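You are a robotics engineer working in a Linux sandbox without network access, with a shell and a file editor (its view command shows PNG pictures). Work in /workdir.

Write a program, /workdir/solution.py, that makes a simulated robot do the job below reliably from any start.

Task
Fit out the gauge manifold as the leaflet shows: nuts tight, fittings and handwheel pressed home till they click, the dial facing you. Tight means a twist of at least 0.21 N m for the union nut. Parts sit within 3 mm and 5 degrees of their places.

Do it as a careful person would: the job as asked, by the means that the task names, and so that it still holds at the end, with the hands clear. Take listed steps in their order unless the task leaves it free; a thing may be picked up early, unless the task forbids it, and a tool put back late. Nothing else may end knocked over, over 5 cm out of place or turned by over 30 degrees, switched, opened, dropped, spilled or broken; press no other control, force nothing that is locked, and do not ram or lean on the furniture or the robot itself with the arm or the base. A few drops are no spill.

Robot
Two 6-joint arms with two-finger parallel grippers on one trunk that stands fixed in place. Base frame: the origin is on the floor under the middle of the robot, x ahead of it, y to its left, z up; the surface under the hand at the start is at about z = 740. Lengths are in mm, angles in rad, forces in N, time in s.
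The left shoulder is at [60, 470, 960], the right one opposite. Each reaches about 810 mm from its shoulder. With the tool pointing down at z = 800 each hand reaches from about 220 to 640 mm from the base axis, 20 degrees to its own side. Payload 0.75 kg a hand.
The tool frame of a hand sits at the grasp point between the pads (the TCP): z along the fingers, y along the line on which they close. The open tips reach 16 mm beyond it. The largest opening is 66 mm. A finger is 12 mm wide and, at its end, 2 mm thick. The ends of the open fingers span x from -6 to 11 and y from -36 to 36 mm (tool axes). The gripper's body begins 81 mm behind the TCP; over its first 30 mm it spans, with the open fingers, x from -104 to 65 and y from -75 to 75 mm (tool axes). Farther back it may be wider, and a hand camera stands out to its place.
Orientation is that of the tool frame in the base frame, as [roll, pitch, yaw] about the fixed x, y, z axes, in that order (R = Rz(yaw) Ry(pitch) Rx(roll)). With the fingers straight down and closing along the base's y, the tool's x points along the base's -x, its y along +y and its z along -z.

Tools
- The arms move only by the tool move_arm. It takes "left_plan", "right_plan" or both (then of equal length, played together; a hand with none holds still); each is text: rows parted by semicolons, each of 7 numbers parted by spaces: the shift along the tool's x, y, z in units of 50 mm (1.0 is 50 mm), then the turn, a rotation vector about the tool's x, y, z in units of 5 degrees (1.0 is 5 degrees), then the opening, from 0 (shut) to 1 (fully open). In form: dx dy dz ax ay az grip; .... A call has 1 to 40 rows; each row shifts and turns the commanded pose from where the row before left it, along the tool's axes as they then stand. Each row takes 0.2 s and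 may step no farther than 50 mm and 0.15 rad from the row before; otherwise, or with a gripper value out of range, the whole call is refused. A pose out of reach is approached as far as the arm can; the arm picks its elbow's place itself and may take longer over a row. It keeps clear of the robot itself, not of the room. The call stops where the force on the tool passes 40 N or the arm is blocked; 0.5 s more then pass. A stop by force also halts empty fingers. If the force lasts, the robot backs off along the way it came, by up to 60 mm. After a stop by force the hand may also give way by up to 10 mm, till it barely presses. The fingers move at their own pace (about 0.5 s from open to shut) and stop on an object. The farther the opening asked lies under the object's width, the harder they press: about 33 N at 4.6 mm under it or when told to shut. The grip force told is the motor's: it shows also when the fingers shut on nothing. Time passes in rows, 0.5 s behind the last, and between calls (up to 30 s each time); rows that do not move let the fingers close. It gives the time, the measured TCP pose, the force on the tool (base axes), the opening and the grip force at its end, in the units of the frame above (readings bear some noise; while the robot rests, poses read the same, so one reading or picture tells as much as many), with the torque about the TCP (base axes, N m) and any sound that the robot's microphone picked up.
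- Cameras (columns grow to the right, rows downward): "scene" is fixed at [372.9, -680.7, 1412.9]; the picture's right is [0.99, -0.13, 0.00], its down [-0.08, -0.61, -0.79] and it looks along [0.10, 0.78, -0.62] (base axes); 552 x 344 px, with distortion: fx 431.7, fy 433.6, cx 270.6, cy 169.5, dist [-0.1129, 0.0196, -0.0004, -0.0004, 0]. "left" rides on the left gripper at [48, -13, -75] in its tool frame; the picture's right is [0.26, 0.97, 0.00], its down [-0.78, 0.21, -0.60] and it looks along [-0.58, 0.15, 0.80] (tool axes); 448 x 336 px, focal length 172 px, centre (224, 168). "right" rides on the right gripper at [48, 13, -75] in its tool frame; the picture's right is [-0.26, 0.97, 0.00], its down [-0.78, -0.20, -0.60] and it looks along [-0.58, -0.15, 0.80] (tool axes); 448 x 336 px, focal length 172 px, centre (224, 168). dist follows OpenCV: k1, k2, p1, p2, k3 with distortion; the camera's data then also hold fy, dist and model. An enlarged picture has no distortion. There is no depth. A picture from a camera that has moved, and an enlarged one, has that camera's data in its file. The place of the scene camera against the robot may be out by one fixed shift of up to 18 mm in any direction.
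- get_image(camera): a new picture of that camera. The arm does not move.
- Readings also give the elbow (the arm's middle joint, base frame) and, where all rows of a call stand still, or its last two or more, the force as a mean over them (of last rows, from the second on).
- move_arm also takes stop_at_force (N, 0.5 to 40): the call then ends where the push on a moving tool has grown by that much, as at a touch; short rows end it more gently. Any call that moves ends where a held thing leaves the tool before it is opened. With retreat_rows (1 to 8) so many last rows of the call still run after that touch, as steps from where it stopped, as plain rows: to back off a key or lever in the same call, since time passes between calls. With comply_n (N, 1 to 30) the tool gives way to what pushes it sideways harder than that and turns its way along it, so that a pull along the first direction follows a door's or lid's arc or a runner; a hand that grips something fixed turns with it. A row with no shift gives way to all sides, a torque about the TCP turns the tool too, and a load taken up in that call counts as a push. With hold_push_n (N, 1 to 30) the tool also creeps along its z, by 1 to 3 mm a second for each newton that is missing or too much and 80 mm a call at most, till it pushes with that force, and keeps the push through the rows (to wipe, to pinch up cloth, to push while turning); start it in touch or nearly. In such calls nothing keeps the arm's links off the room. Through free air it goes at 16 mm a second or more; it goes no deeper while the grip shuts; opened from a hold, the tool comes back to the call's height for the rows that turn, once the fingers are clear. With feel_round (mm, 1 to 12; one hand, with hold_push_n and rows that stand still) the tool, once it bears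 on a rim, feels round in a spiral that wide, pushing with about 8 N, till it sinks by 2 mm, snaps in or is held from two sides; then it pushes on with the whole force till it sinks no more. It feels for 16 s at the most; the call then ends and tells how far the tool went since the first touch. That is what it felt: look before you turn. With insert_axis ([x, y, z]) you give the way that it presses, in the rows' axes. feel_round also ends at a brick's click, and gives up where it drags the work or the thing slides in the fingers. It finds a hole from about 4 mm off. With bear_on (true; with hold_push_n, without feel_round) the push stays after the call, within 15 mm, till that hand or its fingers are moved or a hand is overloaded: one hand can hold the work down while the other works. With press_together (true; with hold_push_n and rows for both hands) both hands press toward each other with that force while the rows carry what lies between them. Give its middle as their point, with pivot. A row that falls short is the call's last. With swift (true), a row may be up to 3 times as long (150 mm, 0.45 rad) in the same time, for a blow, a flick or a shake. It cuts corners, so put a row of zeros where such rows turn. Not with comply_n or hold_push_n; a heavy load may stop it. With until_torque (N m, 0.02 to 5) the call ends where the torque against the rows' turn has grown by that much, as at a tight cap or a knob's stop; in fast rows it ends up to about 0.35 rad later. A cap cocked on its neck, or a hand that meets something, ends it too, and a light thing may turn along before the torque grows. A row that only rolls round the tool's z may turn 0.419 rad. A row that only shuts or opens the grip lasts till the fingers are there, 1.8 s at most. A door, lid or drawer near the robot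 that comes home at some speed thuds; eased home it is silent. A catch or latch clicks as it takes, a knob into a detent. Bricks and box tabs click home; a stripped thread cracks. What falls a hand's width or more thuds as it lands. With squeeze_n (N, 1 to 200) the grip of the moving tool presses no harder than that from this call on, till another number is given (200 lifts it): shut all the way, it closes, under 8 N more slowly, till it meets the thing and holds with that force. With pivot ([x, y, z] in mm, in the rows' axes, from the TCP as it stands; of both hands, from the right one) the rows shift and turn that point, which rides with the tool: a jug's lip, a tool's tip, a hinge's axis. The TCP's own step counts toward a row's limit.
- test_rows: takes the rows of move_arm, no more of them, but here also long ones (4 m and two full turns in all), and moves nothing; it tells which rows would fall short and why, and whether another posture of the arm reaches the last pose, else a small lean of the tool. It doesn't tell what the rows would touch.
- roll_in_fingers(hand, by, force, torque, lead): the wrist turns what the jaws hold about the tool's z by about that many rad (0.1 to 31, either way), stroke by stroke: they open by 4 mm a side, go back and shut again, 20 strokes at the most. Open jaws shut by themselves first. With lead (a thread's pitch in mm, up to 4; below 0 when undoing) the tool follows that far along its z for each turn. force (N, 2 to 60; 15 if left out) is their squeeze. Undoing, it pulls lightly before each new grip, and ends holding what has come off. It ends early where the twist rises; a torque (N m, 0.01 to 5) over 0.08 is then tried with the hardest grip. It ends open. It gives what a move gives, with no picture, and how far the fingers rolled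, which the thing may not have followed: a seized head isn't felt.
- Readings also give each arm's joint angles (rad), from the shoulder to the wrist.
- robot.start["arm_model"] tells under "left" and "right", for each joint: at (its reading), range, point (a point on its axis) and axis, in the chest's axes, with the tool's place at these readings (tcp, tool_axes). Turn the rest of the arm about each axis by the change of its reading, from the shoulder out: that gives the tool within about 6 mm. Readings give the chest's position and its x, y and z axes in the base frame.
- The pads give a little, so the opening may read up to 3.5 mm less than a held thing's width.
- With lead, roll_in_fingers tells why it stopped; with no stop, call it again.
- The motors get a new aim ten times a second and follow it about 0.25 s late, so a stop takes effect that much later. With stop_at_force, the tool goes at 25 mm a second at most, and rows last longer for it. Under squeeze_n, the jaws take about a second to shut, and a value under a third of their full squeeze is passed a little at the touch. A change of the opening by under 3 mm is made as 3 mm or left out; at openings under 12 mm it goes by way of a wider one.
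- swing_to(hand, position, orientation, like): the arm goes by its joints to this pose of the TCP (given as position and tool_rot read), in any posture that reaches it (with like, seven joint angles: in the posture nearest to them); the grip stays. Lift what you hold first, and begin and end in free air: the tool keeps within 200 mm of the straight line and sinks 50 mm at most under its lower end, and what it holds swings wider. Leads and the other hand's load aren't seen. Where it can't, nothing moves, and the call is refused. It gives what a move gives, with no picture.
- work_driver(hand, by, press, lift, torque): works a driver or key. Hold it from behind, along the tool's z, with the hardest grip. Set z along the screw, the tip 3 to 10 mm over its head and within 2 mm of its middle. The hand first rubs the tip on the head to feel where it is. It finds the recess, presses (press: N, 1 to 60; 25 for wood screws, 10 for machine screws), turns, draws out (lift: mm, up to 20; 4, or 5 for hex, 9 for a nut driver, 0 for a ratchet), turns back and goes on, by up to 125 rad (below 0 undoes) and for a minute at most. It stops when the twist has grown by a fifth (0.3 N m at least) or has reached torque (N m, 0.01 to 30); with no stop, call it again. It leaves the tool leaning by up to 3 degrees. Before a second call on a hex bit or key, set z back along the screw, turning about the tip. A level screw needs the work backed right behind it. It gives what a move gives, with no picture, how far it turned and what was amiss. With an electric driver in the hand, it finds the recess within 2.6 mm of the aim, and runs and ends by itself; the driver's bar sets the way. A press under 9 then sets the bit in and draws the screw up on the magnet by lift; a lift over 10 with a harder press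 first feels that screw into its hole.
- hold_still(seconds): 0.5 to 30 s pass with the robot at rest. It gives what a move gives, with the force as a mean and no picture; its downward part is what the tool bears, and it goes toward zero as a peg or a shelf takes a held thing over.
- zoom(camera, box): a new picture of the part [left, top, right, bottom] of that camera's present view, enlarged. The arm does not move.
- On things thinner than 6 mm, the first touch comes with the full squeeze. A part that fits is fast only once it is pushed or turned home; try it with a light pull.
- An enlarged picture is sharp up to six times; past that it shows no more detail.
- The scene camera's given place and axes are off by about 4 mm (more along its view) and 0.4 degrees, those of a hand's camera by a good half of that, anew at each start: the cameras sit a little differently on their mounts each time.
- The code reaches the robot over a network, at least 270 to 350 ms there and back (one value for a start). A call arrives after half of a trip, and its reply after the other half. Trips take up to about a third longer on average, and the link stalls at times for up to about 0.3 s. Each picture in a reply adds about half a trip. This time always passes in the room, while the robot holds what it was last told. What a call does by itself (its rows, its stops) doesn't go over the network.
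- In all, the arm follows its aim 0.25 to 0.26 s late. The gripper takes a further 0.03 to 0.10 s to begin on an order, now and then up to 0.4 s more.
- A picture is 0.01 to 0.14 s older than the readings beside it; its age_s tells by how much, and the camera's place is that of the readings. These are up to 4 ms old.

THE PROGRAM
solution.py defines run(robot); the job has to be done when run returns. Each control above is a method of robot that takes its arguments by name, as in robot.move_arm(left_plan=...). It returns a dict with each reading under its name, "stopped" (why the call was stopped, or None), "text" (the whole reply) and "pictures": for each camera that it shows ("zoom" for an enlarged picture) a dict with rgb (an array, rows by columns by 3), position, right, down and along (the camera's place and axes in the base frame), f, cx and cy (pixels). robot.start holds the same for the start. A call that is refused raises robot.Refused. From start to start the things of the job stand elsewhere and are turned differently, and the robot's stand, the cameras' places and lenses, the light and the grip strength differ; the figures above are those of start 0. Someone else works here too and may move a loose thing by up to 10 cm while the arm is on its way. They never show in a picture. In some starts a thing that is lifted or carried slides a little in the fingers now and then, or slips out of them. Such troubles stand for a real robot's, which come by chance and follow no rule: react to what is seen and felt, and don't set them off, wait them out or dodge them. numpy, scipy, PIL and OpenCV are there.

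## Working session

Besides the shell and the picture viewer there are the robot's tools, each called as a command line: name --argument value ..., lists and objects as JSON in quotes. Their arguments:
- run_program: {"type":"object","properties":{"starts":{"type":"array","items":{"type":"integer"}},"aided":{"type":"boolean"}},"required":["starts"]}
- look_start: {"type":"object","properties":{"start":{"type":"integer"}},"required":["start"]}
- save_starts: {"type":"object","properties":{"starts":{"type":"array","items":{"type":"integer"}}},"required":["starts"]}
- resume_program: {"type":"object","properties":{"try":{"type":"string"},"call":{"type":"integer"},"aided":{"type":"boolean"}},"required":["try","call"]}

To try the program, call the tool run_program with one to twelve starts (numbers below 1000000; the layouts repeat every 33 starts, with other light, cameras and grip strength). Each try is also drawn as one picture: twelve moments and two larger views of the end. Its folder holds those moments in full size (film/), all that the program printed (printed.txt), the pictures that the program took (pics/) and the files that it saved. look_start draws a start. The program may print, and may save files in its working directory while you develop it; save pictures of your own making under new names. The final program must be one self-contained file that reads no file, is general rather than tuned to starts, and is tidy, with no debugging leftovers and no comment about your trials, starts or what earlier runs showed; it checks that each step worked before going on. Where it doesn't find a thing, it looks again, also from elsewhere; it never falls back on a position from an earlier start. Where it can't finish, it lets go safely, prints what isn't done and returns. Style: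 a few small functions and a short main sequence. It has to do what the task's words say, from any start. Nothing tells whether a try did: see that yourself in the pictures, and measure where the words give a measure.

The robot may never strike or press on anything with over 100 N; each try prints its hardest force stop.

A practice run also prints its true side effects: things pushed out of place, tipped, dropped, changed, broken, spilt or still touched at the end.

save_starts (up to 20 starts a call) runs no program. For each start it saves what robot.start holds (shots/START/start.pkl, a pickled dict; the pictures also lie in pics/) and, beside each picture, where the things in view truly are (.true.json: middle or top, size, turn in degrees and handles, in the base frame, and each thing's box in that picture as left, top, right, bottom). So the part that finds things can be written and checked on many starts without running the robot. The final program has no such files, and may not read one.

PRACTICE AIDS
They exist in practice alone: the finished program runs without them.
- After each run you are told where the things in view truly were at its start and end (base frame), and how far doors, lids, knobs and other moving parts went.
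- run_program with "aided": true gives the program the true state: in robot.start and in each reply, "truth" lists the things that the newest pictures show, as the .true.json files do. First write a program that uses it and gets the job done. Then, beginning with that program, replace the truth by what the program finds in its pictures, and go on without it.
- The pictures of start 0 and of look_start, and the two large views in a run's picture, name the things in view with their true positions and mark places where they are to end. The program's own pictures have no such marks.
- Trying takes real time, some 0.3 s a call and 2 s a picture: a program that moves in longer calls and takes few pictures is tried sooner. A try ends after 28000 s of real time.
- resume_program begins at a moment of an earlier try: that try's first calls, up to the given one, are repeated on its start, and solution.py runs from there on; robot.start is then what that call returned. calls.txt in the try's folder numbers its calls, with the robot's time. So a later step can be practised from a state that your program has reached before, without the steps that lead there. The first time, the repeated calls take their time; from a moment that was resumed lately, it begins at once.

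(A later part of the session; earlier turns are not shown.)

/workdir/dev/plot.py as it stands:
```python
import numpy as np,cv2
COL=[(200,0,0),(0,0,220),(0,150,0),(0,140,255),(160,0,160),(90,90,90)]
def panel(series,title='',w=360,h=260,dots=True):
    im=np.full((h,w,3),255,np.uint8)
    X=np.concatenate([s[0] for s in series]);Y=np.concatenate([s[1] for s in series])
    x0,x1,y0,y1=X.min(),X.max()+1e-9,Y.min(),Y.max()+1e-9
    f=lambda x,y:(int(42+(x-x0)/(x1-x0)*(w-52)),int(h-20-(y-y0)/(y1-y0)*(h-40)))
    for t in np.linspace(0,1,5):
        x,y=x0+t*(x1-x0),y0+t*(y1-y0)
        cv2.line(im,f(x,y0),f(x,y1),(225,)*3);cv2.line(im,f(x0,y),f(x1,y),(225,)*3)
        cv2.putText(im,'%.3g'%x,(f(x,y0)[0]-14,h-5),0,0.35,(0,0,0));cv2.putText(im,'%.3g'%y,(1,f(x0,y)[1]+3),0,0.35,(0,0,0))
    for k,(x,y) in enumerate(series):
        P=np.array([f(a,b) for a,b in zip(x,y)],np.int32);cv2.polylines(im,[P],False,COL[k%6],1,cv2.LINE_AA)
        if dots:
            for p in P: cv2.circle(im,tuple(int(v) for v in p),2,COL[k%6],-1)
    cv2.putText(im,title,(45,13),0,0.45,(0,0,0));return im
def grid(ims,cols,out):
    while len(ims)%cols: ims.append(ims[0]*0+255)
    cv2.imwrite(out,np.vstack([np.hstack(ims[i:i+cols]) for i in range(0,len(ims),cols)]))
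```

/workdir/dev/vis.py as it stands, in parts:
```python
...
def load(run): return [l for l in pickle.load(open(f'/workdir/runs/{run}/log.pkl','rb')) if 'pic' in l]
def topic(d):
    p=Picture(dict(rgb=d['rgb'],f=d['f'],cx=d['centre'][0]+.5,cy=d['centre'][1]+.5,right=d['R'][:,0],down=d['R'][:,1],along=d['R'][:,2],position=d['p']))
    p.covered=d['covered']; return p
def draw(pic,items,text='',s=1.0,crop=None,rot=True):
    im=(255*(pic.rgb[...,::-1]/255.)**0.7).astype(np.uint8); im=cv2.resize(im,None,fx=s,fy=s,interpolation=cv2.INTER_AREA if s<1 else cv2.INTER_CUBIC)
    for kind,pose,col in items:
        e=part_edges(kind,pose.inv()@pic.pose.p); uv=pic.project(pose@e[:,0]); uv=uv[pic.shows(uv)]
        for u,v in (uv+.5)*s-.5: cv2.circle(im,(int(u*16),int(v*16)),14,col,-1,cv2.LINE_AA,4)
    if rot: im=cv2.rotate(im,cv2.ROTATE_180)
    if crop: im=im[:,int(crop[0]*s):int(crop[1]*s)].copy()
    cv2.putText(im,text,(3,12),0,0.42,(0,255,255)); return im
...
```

```bash
cd /workdir/dev; cat build.py xh.py xs.py e7.py vis.py t_plan.py show.py sect.sh
```

```text
import sys,glob,os
os.chdir(os.path.dirname(os.path.abspath(__file__)))
s=''.join(open(f).read() for f in sorted(glob.glob('src/*.py')))
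open('sol.py','w').write(s)
for f in sys.argv[1:]: s+='\n\n'+open(f).read()
open('../solution.py','w').write(s)
compile(s,'solution.py','exec')
import pickle
np.set_printoptions(precision=2,suppress=True,linewidth=170)
LOG=[]
def keep(tag,**k): LOG.append(dict(tag=tag,**k))
def dump(): pickle.dump(LOG,open('log.pkl','wb'))
def plain(pic): return dict(rgb=pic.rgb.astype(np.uint8),f=pic.f,centre=pic.centre,p=pic.pose.p,R=pic.pose.R,covered=pic.covered)
def true_parts(truth,M=None):
    if M is None:
        d=[t for t in truth if t['name']=='dial gauge'][0]; M=vec(*d['centre'][:2],740)+[-110,40,0]
    return M,[(t['name'],vec(*t['centre'])-M,t['yaw'],t['tilt']) for t in truth]
class Spy:
    """logs every call"""
    def __init__(s,robot):
        s._r=robot; s.start=robot.start; s.Refused=robot.Refused; s.n=0; s.f=open('spy.txt','w'); s.calls=[]; s.truth=None
    def __getattr__(s,name):
        fn=getattr(s._r,name)
        def call(**k):
            r=fn(**k); s.n+=1
            if r.get('truth'): s.truth=r['truth']
            s.calls.append((name,k,{a:b for a,b in r.items() if a not in('pictures','truth','arm_model')}))
            short={a:(b if not a.endswith('_plan') else '%d rows'%(b.count(';')+1)) for a,b in k.items()}
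            s.f.write(f'#{s.n} {name} {short}\n'+(r['text']+'\n' if name not in('zoom','get_image') else '')); s.f.flush()
            return r
        return call
    def note(s,*a): s.f.write('>> '+' '.join(str(x) for x in a)+'\n'); s.f.flush()
    def save(s): pickle.dump(s.calls,open('calls.pkl','wb'))
_drive=Arm.drive
def drive(s,path,*a,**k):
    r=_drive(s,path,*a,**k)
    s.robot.note('goal',np.degrees(path[-1]),'miss',np.degrees(s.q-path[-1]),'read-aim',np.degrees(s.q-s.aim),'sense',s.sense.astype(int),'reach %.0f'%np.linalg.norm(links(s.aim)[0][3]))
    return r
Arm.drive=drive
# dev harness: tracing, checkpoints
import os,functools,time
def extra(a): return ' '.join(l for l in a.reply['text'].split('\n') if not l.startswith(('left','right','chest','t:')))
def trace(name):
    f=globals()[name]
    if name in('plan_carry','travel'): return
    @functools.wraps(f)
    def g(*a,**k):
        t0=time.time(); SPY.note('BEGIN',name,[x.kind+str(x.foot) if isinstance(x,Part) else x.name if isinstance(x,Arm) else x for x in a if not isinstance(x,(Cell,Pose))])
        r=f(*a,**k); SPY.note('END',name,'%.1fs'%(time.time()-t0),r if isinstance(r,(float,bool,int)) else (r.arm and r.arm.name,round(r.cost,1),r.arm and round(np.degrees(np.arccos(-r.pick.R[2,2])))) if isinstance(r,Carry) else '')
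        return r
    globals()[name]=g
_press=Arm.press
def press(a,g,pt,f,sink=1.0):
    h=_press(a,g,pt,f,sink); a.robot.note('press %.1f'%f,a.pose@pt-g@pt,'F',a.reply.get(a.name+'_mean force',[0,0,0])[2],'tilt',np.degrees(a.pose.minus(g)[3:]),'w',a.width,extra(a)); return h
Arm.press=press
_settle=Arm.settle
def settle(a,*x):
    n=a.robot.n; m=_settle(a,*x); a.robot.note('settle',a.robot.n-n,m); return m
Arm.settle=settle
def truth(c,a,near):
    c.robot.get_image(camera=a.name)
    c.robot.note('truth',[(x['name'].split()[-1],np.round(vec(*x['centre'])-c.M,1).tolist(),x['yaw'],x['tilt']) for x in c.robot.truth if np.hypot(*(vec(*x['centre'])-c.M-near)[:2])<14])
def checkpoint(c,tag):
    r=c.robot; c.robot=None
    for a in c.arms: a.robot=None; a.reply={k:v for k,v in a.reply.items() if k not in('pictures','truth')}
    def flat(x):
        if isinstance(x,Pose): return ('Pose',x.p,x.R)
        if isinstance(x,Part): return ('Part',x.kind,flat(x.pose),x.fitted)
        if isinstance(x,list): return [flat(y) for y in x]
        if isinstance(x,tuple): return ('T',[flat(y) for y in x])
        return x
    pickle.dump(dict(n=r.n,M=c.M,parts=flat(c.parts),active=c.active and c.active.name,arms=[{k:flat(v) for k,v in vars(a).items()} for a in c.arms],views={k:{x:y for x,y in v.items()} for k,v in r.start['pictures'].items()}),open(f'ck_{tag}.pkl','wb'))
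    c.robot=r
    for a in c.arms: a.robot=r
    r.note('CHECKPOINT',tag,r.n)
def restore(robot,path):
    global SPY
    d=pickle.load(open(path,'rb')); SPY=robot=Spy(robot); robot.start=dict(robot.start,pictures=d['views']); robot.n=d['n']
    def un(x):
        if isinstance(x,list): return [un(y) for y in x]
        if isinstance(x,tuple): return Pose(*x[1:]) if x[0]=='Pose' else Part(x[1],un(x[2]),x[3]) if x[0]=='Part' else tuple(un(x[1]))
        return x
    c=Cell.__new__(Cell); c.robot=robot; c.M=d['M']; c.parts=un(d['parts']); c.arms=[]
    for v in d['arms']:
        a=Arm.__new__(Arm); vars(a).update({k:un(x) for k,x in v.items()}); a.robot=robot; c.arms.append(a)
    c.active=next((a for a in c.arms if a.name==d['active']),None); return c
def setup(robot):
    global SPY
    SPY=robot=Spy(robot); c=Cell(robot); M,T=true_parts(robot.start['truth'])
    for n,p,_,_ in T:
        k=n.split()[-1]
        if k in('ferrule','nut','handwheel'): c.parts.append(Part(k,upright([p[0],p[1],0])))
    c.M=M; c.find_manifold()
    for a in c.arms: c.calibrate(a)
    return c
def look_truth(c,a,part):
    a.sight(a.picture(),c.solids())
    if part.kind in PORTS: return True
    T=[vec(*x['centre'])-c.M for x in c.robot.truth if x['name'].split()[-1]==part.kind and x['centre'][2]<760]
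    others=[p for p in c.parts if p is not part and p.kind==part.kind]
    T=[t for t in T if all(np.hypot(*(t-o.foot)[:2])>6 for o in others)]
    t=min(T,key=lambda t:np.hypot(*(t-part.foot)[:2])); d=np.hypot(*(t-part.foot)[:2]); part.pose=upright([*t[:2],0]); c.robot.note('look',d); return d<4
Cell.look_at=look_truth
for n in('set_down','travel','pick','draw_out','bring','push_in','release','screw','plan_carry','plan_strokes','fit'): trace(n)
_tw=Arm.twist.fget
def tw(a):
    v=_tw(a); a.robot.note('twist %.2f'%v,'p',a.pose.p,'F',a.reply[a.name+'_wrist_force']); return v
Arm.twist=property(tw)
STEPS=[(k,PORTS[n],n) for k in('ferrule','nut') for n in('dial','hose','sensor','vent')]+[(n,PORTS[n],'') for n in('hose','vent','dial','sensor')]+[('handwheel',VALVE_Y,'')]
def run(robot):
    c=setup(robot); checkpoint(c,'cal')
    try:
        for kind,y,n in STEPS:
            fit(c,kind,y); truth(c,c.active,vec(0,y,0)); checkpoint(c,kind+n)
    except Exception as e:
        import traceback; print(traceback.format_exc()[-300:])
    dump()
import pickle,cv2,numpy as np,sys
sys.path.insert(0,'/workdir/dev')
from sol import *
import sol
from plot import grid
np.set_printoptions(precision=2,suppress=True,linewidth=170)
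def load(run): return [l for l in pickle.load(open(f'/workdir/runs/{run}/log.pkl','rb')) if 'pic' in l]
def topic(d):
    p=Picture(dict(rgb=d['rgb'],f=d['f'],cx=d['centre'][0]+.5,cy=d['centre'][1]+.5,right=d['R'][:,0],down=d['R'][:,1],along=d['R'][:,2],position=d['p']))
    p.covered=d['covered']; return p
def draw(pic,items,text='',s=1.0,crop=None,rot=True):
    im=(255*(pic.rgb[...,::-1]/255.)**0.7).astype(np.uint8); im=cv2.resize(im,None,fx=s,fy=s,interpolation=cv2.INTER_AREA if s<1 else cv2.INTER_CUBIC)
    for kind,pose,col in items:
        e=part_edges(kind,pose.inv()@pic.pose.p); uv=pic.project(pose@e[:,0]); uv=uv[pic.shows(uv)]
        for u,v in (uv+.5)*s-.5: cv2.circle(im,(int(u*16),int(v*16)),14,col,-1,cv2.LINE_AA,4)
    if rot: im=cv2.rotate(im,cv2.ROTATE_180)
    if crop: im=im[:,int(crop[0]*s):int(crop[1]*s)].copy()
    cv2.putText(im,text,(3,12),0,0.42,(0,255,255)); return im
NAMES={'nozzle':'hose','fitting':'vent','gauge':'dial'}
def kind_of(n): n=n.split()[-1]; return NAMES.get(n,n)
import sys,json,time; sys.path.insert(0,'/workdir/dev')
from sol import *
import pickle
np.set_printoptions(precision=1,suppress=True,linewidth=170)
class Fake:
    def __init__(s,start): s.start=start
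def layout(st):
    S=pickle.load(open(f'/workdir/shots/{st}/start.pkl','rb')); T={}
    for cam in('scene','left','right'):
        t=json.load(open(f'/workdir/shots/{st}/pics/000_{cam}.true.json'))
        for x in (t if isinstance(t,list) else t['things']): T[(x['name'],tuple(x['centre']))]=x
    T=list(T.values())
    for name,y in(('dial gauge',-40),('vent fitting',-110),('vacuum sensor',100)):
        d=[t for t in T if t['name']==name]
        if d: M=vec(d[0]['centre'][0]-110,d[0]['centre'][1]-y,740); break
    c=Cell(Fake(S))
    for a in c.arms: a.place_in(upright(M))
    for t in T:
        k=t['name'].split()[-1]
        if k in('ferrule','nut','handwheel'): c.parts.append(Part(k,upright([*(vec(*t['centre'])-M)[:2],0])))
    return c,M
def desc(c,p,k):
    if not k.arm: return 'NONE'
    S=c.obstacles(p); w=opening_for(p.kind)
    return '%s c%.0f t%.0f r%.1f/%.1f'%(k.arm.name[0],k.cost,np.degrees(np.arccos(-k.pick.R[2,2])),room_for(k.arm,k.pick,w,S),room_for(k.arm,k.place,w,S))
if __name__=='__main__':
  for st in map(int,sys.argv[1:]):
    c,M=layout(st); out=[]; t0=time.time()
    for p in c.parts[4:]:
        k=plan_carry(c,p,upright([330-M[0],-M[1],60]))
        if k.cost>35: out.append(f'{p.kind}{p.foot[:2]} '+desc(c,p,k))
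    print(st,M[:2],len(c.parts)-4,' | '.join(out),'%.0fs'%(time.time()-t0))
import pickle,cv2,numpy as np,sys
sys.path.insert(0,'/workdir/dev'); from plot import grid
# show.py run cols scale [indices...]
L=[l for l in pickle.load(open(f'/workdir/runs/{sys.argv[1]}/log.pkl','rb')) if 'pic' in l]
idx=[int(i) for i in sys.argv[4:]] or range(len(L)); s=float(sys.argv[3]); ims=[]
for i in idx:
    im=cv2.resize(cv2.rotate(L[i]['pic']['rgb'],cv2.ROTATE_180)[...,::-1],(int(448*s),int(336*s)),interpolation=cv2.INTER_AREA)
    cv2.putText(im,f"{i} {L[i]['tag']}",(3,12),0,0.45,(0,255,255)); ims.append(im)
grid(ims,int(sys.argv[2]),'/tmp/a.png')
#!/bin/bash
# sect.sh run from_checkpoint to_checkpoint
awk "/CHECKPOINT $2 /{f=1} /CHECKPOINT $3 /{f=0} f" /workdir/runs/$1/spy.txt | grep -E '^>>|^stopped' | grep -v '>> goal' | sed 's/stops so far.*//; s/  */ /g; s/^>> //' | cut -c1-${4:-150}
```

View /workdir/start0/pics/000_scene.png

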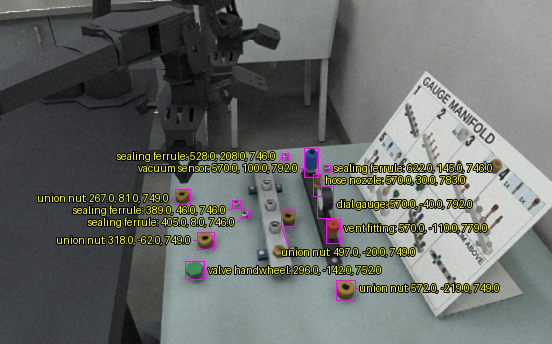

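```bash
cd /workdir/dev; python3 - <<'E'
import pickle
for r in ('027_start0','028_start8'):
    L=pickle.load(open(f'/workdir/runs/{r}/log.pkl','rb'))
    print(r,[(i,l['tag']) for i,l in enumerate(L)][:70])
    print(L[0].keys())
E
cat e10.py; cat t_hard2.py; cat t_loose.py | head -40
```

```text
027_start0 [(0, 'scene'), (1, 'survey'), (2, 'tile'), (3, 'survey'), (4, 'tile'), (5, 'survey'), (6, 'tile'), (7, 'survey'), (8, 'tile'), (9, 'survey'), (10, 'tile'), (11, 'survey'), (12, 'tile'), (13, 'survey'), (14, 'tile'), (15, 'survey'), (16, 'tile'), (17, 'over hose'), (18, 'grip hose'), (19, 'steps hose'), (20, 'smooth hose'), (21, 'light hose'), (22, 'lightsmooth hose'), (23, 'out hose'), (24, 'above hose'), (25, 'near hose'), (26, 'in hose'), (27, 'over vent'), (28, 'grip vent'), (29, 'steps vent'), (30, 'smooth vent'), (31, 'light vent'), (32, 'lightsmooth vent'), (33, 'out vent'), (34, 'above vent'), (35, 'near vent'), (36, 'in vent'), (37, 'over dial'), (38, 'grip dial'), (39, 'steps dial'), (40, 'smooth dial'), (41, 'light dial'), (42, 'lightsmooth dial'), (43, 'out dial'), (44, 'above dial'), (45, 'near dial'), (46, 'in dial'), (47, 'over sensor'), (48, 'grip sensor'), (49, 'steps sensor'), (50, 'smooth sensor'), (51, 'light sensor'), (52, 'lightsmooth sensor'), (53, 'out sensor'), (54, 'above sensor'), (55, 'near sensor'), (56, 'in sensor')]
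dict_keys(['tag', 'pic', 'M'])
028_start8 [(0, 'survey'), (1, 'surveyzoom'), (2, 'surveyzoom'), (3, 'surveyzoom'), (4, 'surveyzoom'), (5, 'survey'), (6, 'surveyzoom'), (7, 'survey'), (8, 'surveyzoom'), (9, 'surveyzoom'), (10, 'survey'), (11, 'surveyzoom'), (12, 'surveyzoom'), (13, 'surveyzoom'), (14, 'surveyzoom'), (15, 'survey'), (16, 'surveyzoom'), (17, 'surveyzoom'), (18, 'surveyzoom'), (19, 'surveyzoom'), (20, 'survey'), (21, 'surveyzoom'), (22, 'surveyzoom'), (23, 'surveyzoom'), (24, 'surveyzoom'), (25, 'over'), (26, 'held'), (27, 'over'), (28, 'held'), (29, 'over'), (30, 'held'), (31, 'hover'), (32, 'over'), (33, 'held'), (34, 'over'), (35, 'held'), (36, 'hover'), (37, 'over'), (38, 'held'), (39, 'hover'), (40, 'over'), (41, 'held'), (42, 'over'), (43, 'held'), (44, 'fallen'), (45, 'fallenzoom'), (46, 'fallen'), (47, 'fallenzoom'), (48, 'fallen'), (49, 'fallen'), (50, 'fallenzoom')]
dict_keys(['tag', 'pic', 'tool', 'arm', 'w', 'truth'])
def snap(c,a,tag,around=None,radius=0,**k):
    p=a.picture(around,radius)
    keep(tag,pic=plain(p),tool=(a.pose.p,a.pose.R),arm=a.name,w=a.width,truth=[(x['name'],vec(*x['centre'])-c.M,x['yaw'],x['tilt']) for x in c.robot.truth],**k); return p
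def kind_of(n): n=n.split()[-1]; return {'nozzle':'hose','fitting':'vent','gauge':'dial'}.get(n,n)
def views(c,a,tag,targets,only=None):
    for x,y in targets:
        t=vec(x,y,0); v=c.view_of(a,t,a.heading_to(t),0,290,0.45); v=v.shifted(UP*max(0,170-v.p[2])); a.swing(a.within_reach(v,580))
        a.sight(a.picture(),c.solids()); p=snap(c,a,tag)
        for n,q,_,_ in LOG[-1]['truth']:
            k=kind_of(n)
            if k in SHAPES and q[2]<(30 if only else 14) and p.shows(p.project(q)) and np.linalg.norm(q-p.pose.p)<430: snap(c,a,tag+'zoom',q,65 if k in PORTS else 32,kind=k,at=q)
def run(robot):
    global SPY
    SPY=robot=Spy(robot); c=Cell(robot); M,T=true_parts(robot.start['truth']); rng=np.random.default_rng(int(sum(t[1][0] for t in T))%1000)
    for n,p,_,_ in T:
        k=n.split()[-1]
        if k in('ferrule','nut','handwheel'): c.parts.append(Part(k,upright([p[0],p[1],0])))
    c.M=M; c.find_manifold()
    for a in c.arms:
        c.calibrate(a); views(c,a,'survey',[(-110,140*a.side-25),(170,140*a.side-25),(100,-25)])
    spots=[(-110,y) for y in(150,-200,40,-100)]*4; n=0
    for kind in('handwheel','nut','nut','nut','ferrule','ferrule','ferrule')+tuple(rng.permutation(list(PORTS))[:2]):
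        spot=upright([*spots[n],0 if kind not in PORTS else 20]); n+=1
        ways=[(p,plan_carry(c,p,spot.shifted(UP*60),80)) for p in c.parts if p.kind==kind and not p.fitted]
        ways=[w for w in ways if w[1].arm]
        if not ways: continue
        part,k=min(ways,key=lambda w:w[1].cost); a=k.arm; part.fitted=True
        hold=part.pose.inv()@k.pick; a.opening=opening_for(kind)
        travel(c,a,k.pick.shifted(UP*(part.foot[2]+SHAPES[kind][-1][1]+8-(k.pick@PAD)[2]).clip(15,30)))
        if not c.look_at(a,part): continue
        snap(c,a,'over',part.pose@(UP*SHAPES[kind][-1][1]/2),50 if kind in PORTS else 28,kind=kind,at=part.foot)
        a.lower(part.pose@hold,PAD,0.8); a.grip(0); a.held,a.grasp=part,a.pose.inv()@part.pose
        a.drive(a.straight(a.pose.shifted(UP*(34 if kind in PORTS else 18)),3),push=-1)
        snap(c,a,'held',(a.pose@a.grasp)@(UP*SHAPES[kind][-1][1]/2),52 if kind in PORTS else 26,kind=kind,grasp=(a.grasp.p,a.grasp.R))
        if kind not in PORTS:
            kk=plan_carry(c,Part(kind,spot),upright([0,-12*0+(VALVE_Y if kind=='handwheel' else -78 if a.side<0 else 120),52]))
            g=best_spin(a,kind,upright([0,VALVE_Y if kind=='handwheel' else -78 if a.side<0 else 120,SEATS[kind][0]+12]),hold,c.obstacles(part),10,200)[1]
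            if g: travel(c,a,g); a.sight(a.picture(),c.solids(part)); snap(c,a,'hover',(a.pose@a.grasp)@(UP*SHAPES[kind][-1][1]/2),26,kind=kind,grasp=(a.grasp.p,a.grasp.R))
        travel(c,a,k.place.shifted(UP*30)); a.swing(Pose(a.pose.p,attitude(a.heading_to(spot.p)+rng.uniform(-30,30),rng.uniform(30,65)))); a.grip(66); a.held=None; c.parts.remove(part); robot.note('DROP',kind,a.pose.p,extra(a))
    for a in c.arms:
        c.use(a); views(c,a,'fallen',[(-130,130*a.side-25),(-60,-25)],True)
    dump()
from t_plan import *
from scipy.optimize import differential_evolution
cases=[(1,(224,-36)),(2,(208,-50)),(3,(224,76)),(4,(175,64)),(6,(189,-86)),(9,(182,44)),(11,(42,-57)),(16,(179,42)),(19,(170,-80))]
def opt(c,a,p,S,maxpad,tmax=62):
    w=opening_for(p.kind)-2; H=SHAPES[p.kind][0][1]; h0=a.heading_to(p.foot)
    def pose(x):
        dh,tilt,pad,ahead,z=x
        R=attitude(h0+dh,tilt); R=turn(rot_z(np.radians(h0+dh))@vec(np.radians(pad),0,0))@R
        return Pose(p.foot+UP*z+rot_z(np.radians(h0+dh))@vec(ahead+3.4*np.sin(np.radians(tilt)),0,4.85*np.sin(np.radians(tilt)))-R@vec(PAD_X,0,TIP_Z),R)
    def f(x):
        g=pose(x); return max(0,a.stretch(g)-602)-min(room_for(a,g,w,S),6)+0.01*x[1]+0.02*abs(x[2])
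    r=differential_evolution(f,[(-60,60),(0,tmax),(-maxpad,maxpad+1e-6),(-3,3),(4,H-5)],popsize=10,maxiter=25,seed=0,polish=False,tol=0)
    g=pose(r.x); return room_for(a,g,w,S)-max(0,a.stretch(g)-602),r.x
for st,xy in cases[int(sys.argv[1])::2]:
    c,M=layout(st); p=min(c.parts,key=lambda p:np.hypot(*(p.foot[:2]-xy))); S=c.obstacles(p); print(st,p.kind,p.foot[:2],M[:2])
    for mp in(0,12):
        print('   pad',mp,[(a.name[0],'%.1f'%r,x) for a in c.arms for r,x in[opt(c,a,p,S,mp)] if r>-8],flush=True)
    for F in c.parts[:4]:
        c2=Cell(c.robot); c2.arms=c.arms; c2.parts=[x for x in c.parts if x is not F]; S2=c2.obstacles(p)
        for a,b in(c.arms,c.arms[::-1]):
            r,x=opt(c,a,p,S2,0,52)
            if r>1.5:
                c3=Cell(c.robot); c3.parts=c.parts; c3.arms=[b]; k=plan_carry(c3,F,F.pose)
                print('   without',F.kind,a.name[0],'%.1f'%r,x,'other:',desc(c,F,k),flush=True)
from vis import *
ims=[];out=[]
for run in('028_start8','028_start12'):
    for i,l in enumerate(load(run)):
        if l['tag'] not in('surveyzoom','over','held','hover') or l['kind'] in PORTS: continue
        k=l['kind']; pic=topic(l['pic']); tool=Pose(*l['tool'])
        if 'grasp' in l: prior=tool@Pose(*l['grasp']); sp=spread_about(prior.inv()@(tool@PAD),prior,1.0,[2,2,.1])
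        else: prior=upright([*l['at'][:2],0]); sp=spread_of([1.5,1.5,.5],[.2,.2,.1])
        f=locate_part(pic,k,prior,sp,fixture_solids())
        if f.share>.3: out.append((run,i,l['tag'],k,prior,sp,f.pose,l['pic']))
        if l['tag']!='surveyzoom' or k=='handwheel' or i%3==0: ims.append(draw(pic,[(k,f.pose,(0,255,0))],f"{l['tag']} {f.found} {f.share:.2f}",0.6,(70,380)))
pickle.dump(out,open('/tmp/fits2.pkl','wb')); print(len(ims))
grid(ims[:40],8,'/tmp/a.png')
```

```bash
cd /workdir/dev; python3 - <<'E'
from vis import *
ims=[]
for run,idx in (('028_start8',(0,5,7)),('028_start12',None),('027_start3',(1,3,5))):
    L=load(run)
    if idx is None: idx=[i for i,l in enumerate(L) if l['tag']=='survey'][3:6]
    for i in idx:
        ims.append(draw(topic(L[i]['pic']),[],f'{run} {i}'))
grid(ims,3,'/tmp/a.png')
E
```

```text
(no output)
```

View /tmp/a.png

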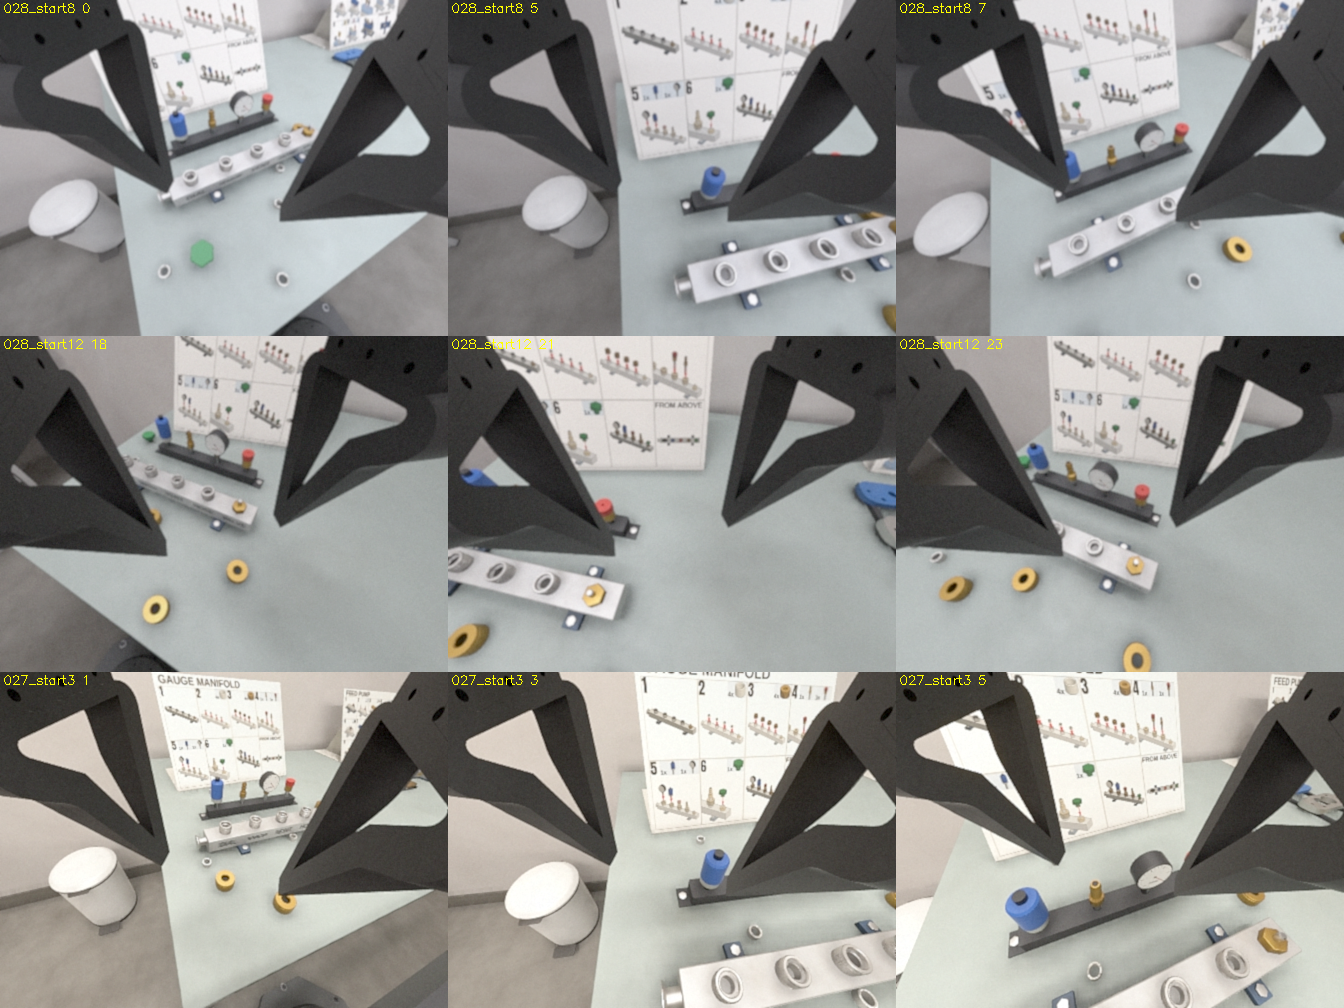

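```bash
cd /workdir/runs; for d in */; do [ -f $d/spy.txt ] && echo "$d grips=$(grep -c 'BEGIN pick' $d/spy.txt) left=$(grep -c 'left the tool' $d/spy.txt) thud=$(grep -c 'thud' $d/spy.txt)"; done | awk '{print}' | tail -32; ls 028_start8; cat 028_start8/printed.txt | head -20
```

```text
009_start0/ grips=0 left=0 thud=0
010_start0/ grips=0 left=0 thud=0
011_start6/ grips=0 left=0 thud=0
012_start6/ grips=0 left=0 thud=0
013_start6/ grips=0 left=0 thud=0
014_start6/ grips=0 left=0 thud=0
015_start6/ grips=0 left=0 thud=0
017_start6/ grips=0 left=0 thud=0
018_start6/ grips=0 left=1 thud=0
019_start6/ grips=0 left=0 thud=0
020_start5/ grips=4 left=0 thud=0
021_start5/ grips=0 left=0 thud=0
022_start5/ grips=0 left=0 thud=0
023_start5/ grips=0 left=0 thud=0
024_start5/ grips=0 left=0 thud=0
025_start6/ grips=0 left=0 thud=0
026_start5/ grips=14 left=1 thud=0
027_start0/ grips=0 left=0 thud=0
027_start3/ grips=0 left=0 thud=0
027_start7/ grips=0 left=0 thud=0
028_start1/ grips=0 left=0 thud=0
028_start10/ grips=0 left=0 thud=0
028_start12/ grips=0 left=1 thud=3
028_start2/ grips=0 left=0 thud=3
028_start8/ grips=0 left=0 thud=11
028_start9/ grips=0 left=0 thud=8
calls.txt
film
film.png
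log.pkl
pics
printed.txt
solution.py
spy.txt
```

```bash
cd /workdir/runs; grep -n -B12 -A3 'left the tool' 0[12]*/spy.txt | grep -E 'BEGIN|END|left the tool|DROP' | cut -c1-170 | head -40
```

```text
018_start6/spy.txt:3172:stopped in row 3 (right hand): the held thing left the tool; the commanded pose is now the measured one
026_start5/spy.txt:11768:stopped in row 4 (right hand): the held thing left the tool; the commanded pose is now the measured one
028_start12/spy.txt:3064:stopped in row 7 (left hand): the held thing left the tool; the commanded pose is now the measured one
```

```bash
cd /workdir/runs; for x in 018_start6:3172 026_start5:11768 028_start12:3064; do f=${x%:*}; n=${x#*:}; echo "== $f"; sed -n "$((n-75)),$((n+25))p" $f/spy.txt | grep -E '^#|BEGIN|END|stopped|position|grip_width|heard' | grep -v -E '^chest' | cut -c1-110 | tail -22; done
```

```text
== 018_start6
right_position: [570.2, -70.4, 802.6]
right_grip_width: 16.5
#166 zoom {'camera': 'right', 'box': [163, 94, 280, 181]}
#167 move_arm {'right_plan': '7 rows'}
left_position: [257.6, 401.1, 986.0]
left_grip_width: 66.0
right_position: [563.5, -75.8, 807.7]
right_grip_width: 16.3
#168 zoom {'camera': 'right', 'box': [163, 96, 281, 185]}
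#169 move_arm {'right_plan': '19 rows'}
left_position: [257.6, 401.1, 986.0]
left_grip_width: 66.0
right_position: [560.9, -79.2, 867.1]
right_grip_width: 0.0
stopped in row 3 (right hand): the held thing left the tool; the commanded pose is now the measured one
#170 get_image {'camera': 'right'}
#171 move_arm {'right_plan': '37 rows'}
left_position: [257.6, 401.1, 986.0]
left_grip_width: 66.0
right_position: [459.7, -180.7, 880.9]
right_grip_width: 0.0
#172 move_arm {'right_plan': '2 rows'}
== 026_start5
right_position: [448.9, -259.9, 763.0]
right_grip_width: 31.3
#541 move_arm {'right_plan': '3 rows'}
left_position: [262.7, 391.8, 994.6]
left_grip_width: 41.5
right_position: [449.0, -259.5, 778.4]
right_grip_width: 31.3
>> END pick 10.6s True
>> BEGIN bring ['right', array([  0., -12.,  57.])]
#542 move_arm {'right_plan': '19 rows'}
left_position: [262.6, 391.9, 994.5]
left_grip_width: 41.5
right_position: [452.4, -251.4, 840.0]
right_grip_width: 0.0
stopped in row 4 (right hand): the held thing left the tool; the commanded pose is now the measured one
#543 get_image {'camera': 'right'}
#544 move_arm {'right_plan': '7 rows'}
left_position: [262.6, 392.0, 994.6]
left_grip_width: 41.5
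right_position: [356.2, -33.7, 817.2]
right_grip_width: 0.0
#545 move_arm {'right_plan': '5 rows'}
== 028_start12
left_position: [616.4, 110.0, 806.9]
left_grip_width: 28.6
right_position: [251.4, -412.2, 986.5]
right_grip_width: 65.7
#207 move_arm {'left_plan': '2 rows'}
left_position: [616.2, 109.2, 806.3]
left_grip_width: 65.7
right_position: [251.4, -412.3, 986.5]
right_grip_width: 65.7
#208 move_arm {'left_plan': '13 rows'}
left_position: [631.5, 87.1, 806.3]
left_grip_width: 24.8
right_position: [251.4, -412.3, 986.5]
right_grip_width: 65.7
stopped in row 7 (left hand): the held thing left the tool; the commanded pose is now the measured one
#209 get_image {'camera': 'left'}
#210 zoom {'camera': 'left', 'box': [63, 59, 247, 197]}
#211 move_arm {'left_plan': '3 rows'}
left_position: [644.6, 75.6, 803.2]
left_grip_width: 29.1
right_position: [251.4, -412.2, 986.5]
right_grip_width: 65.7
```

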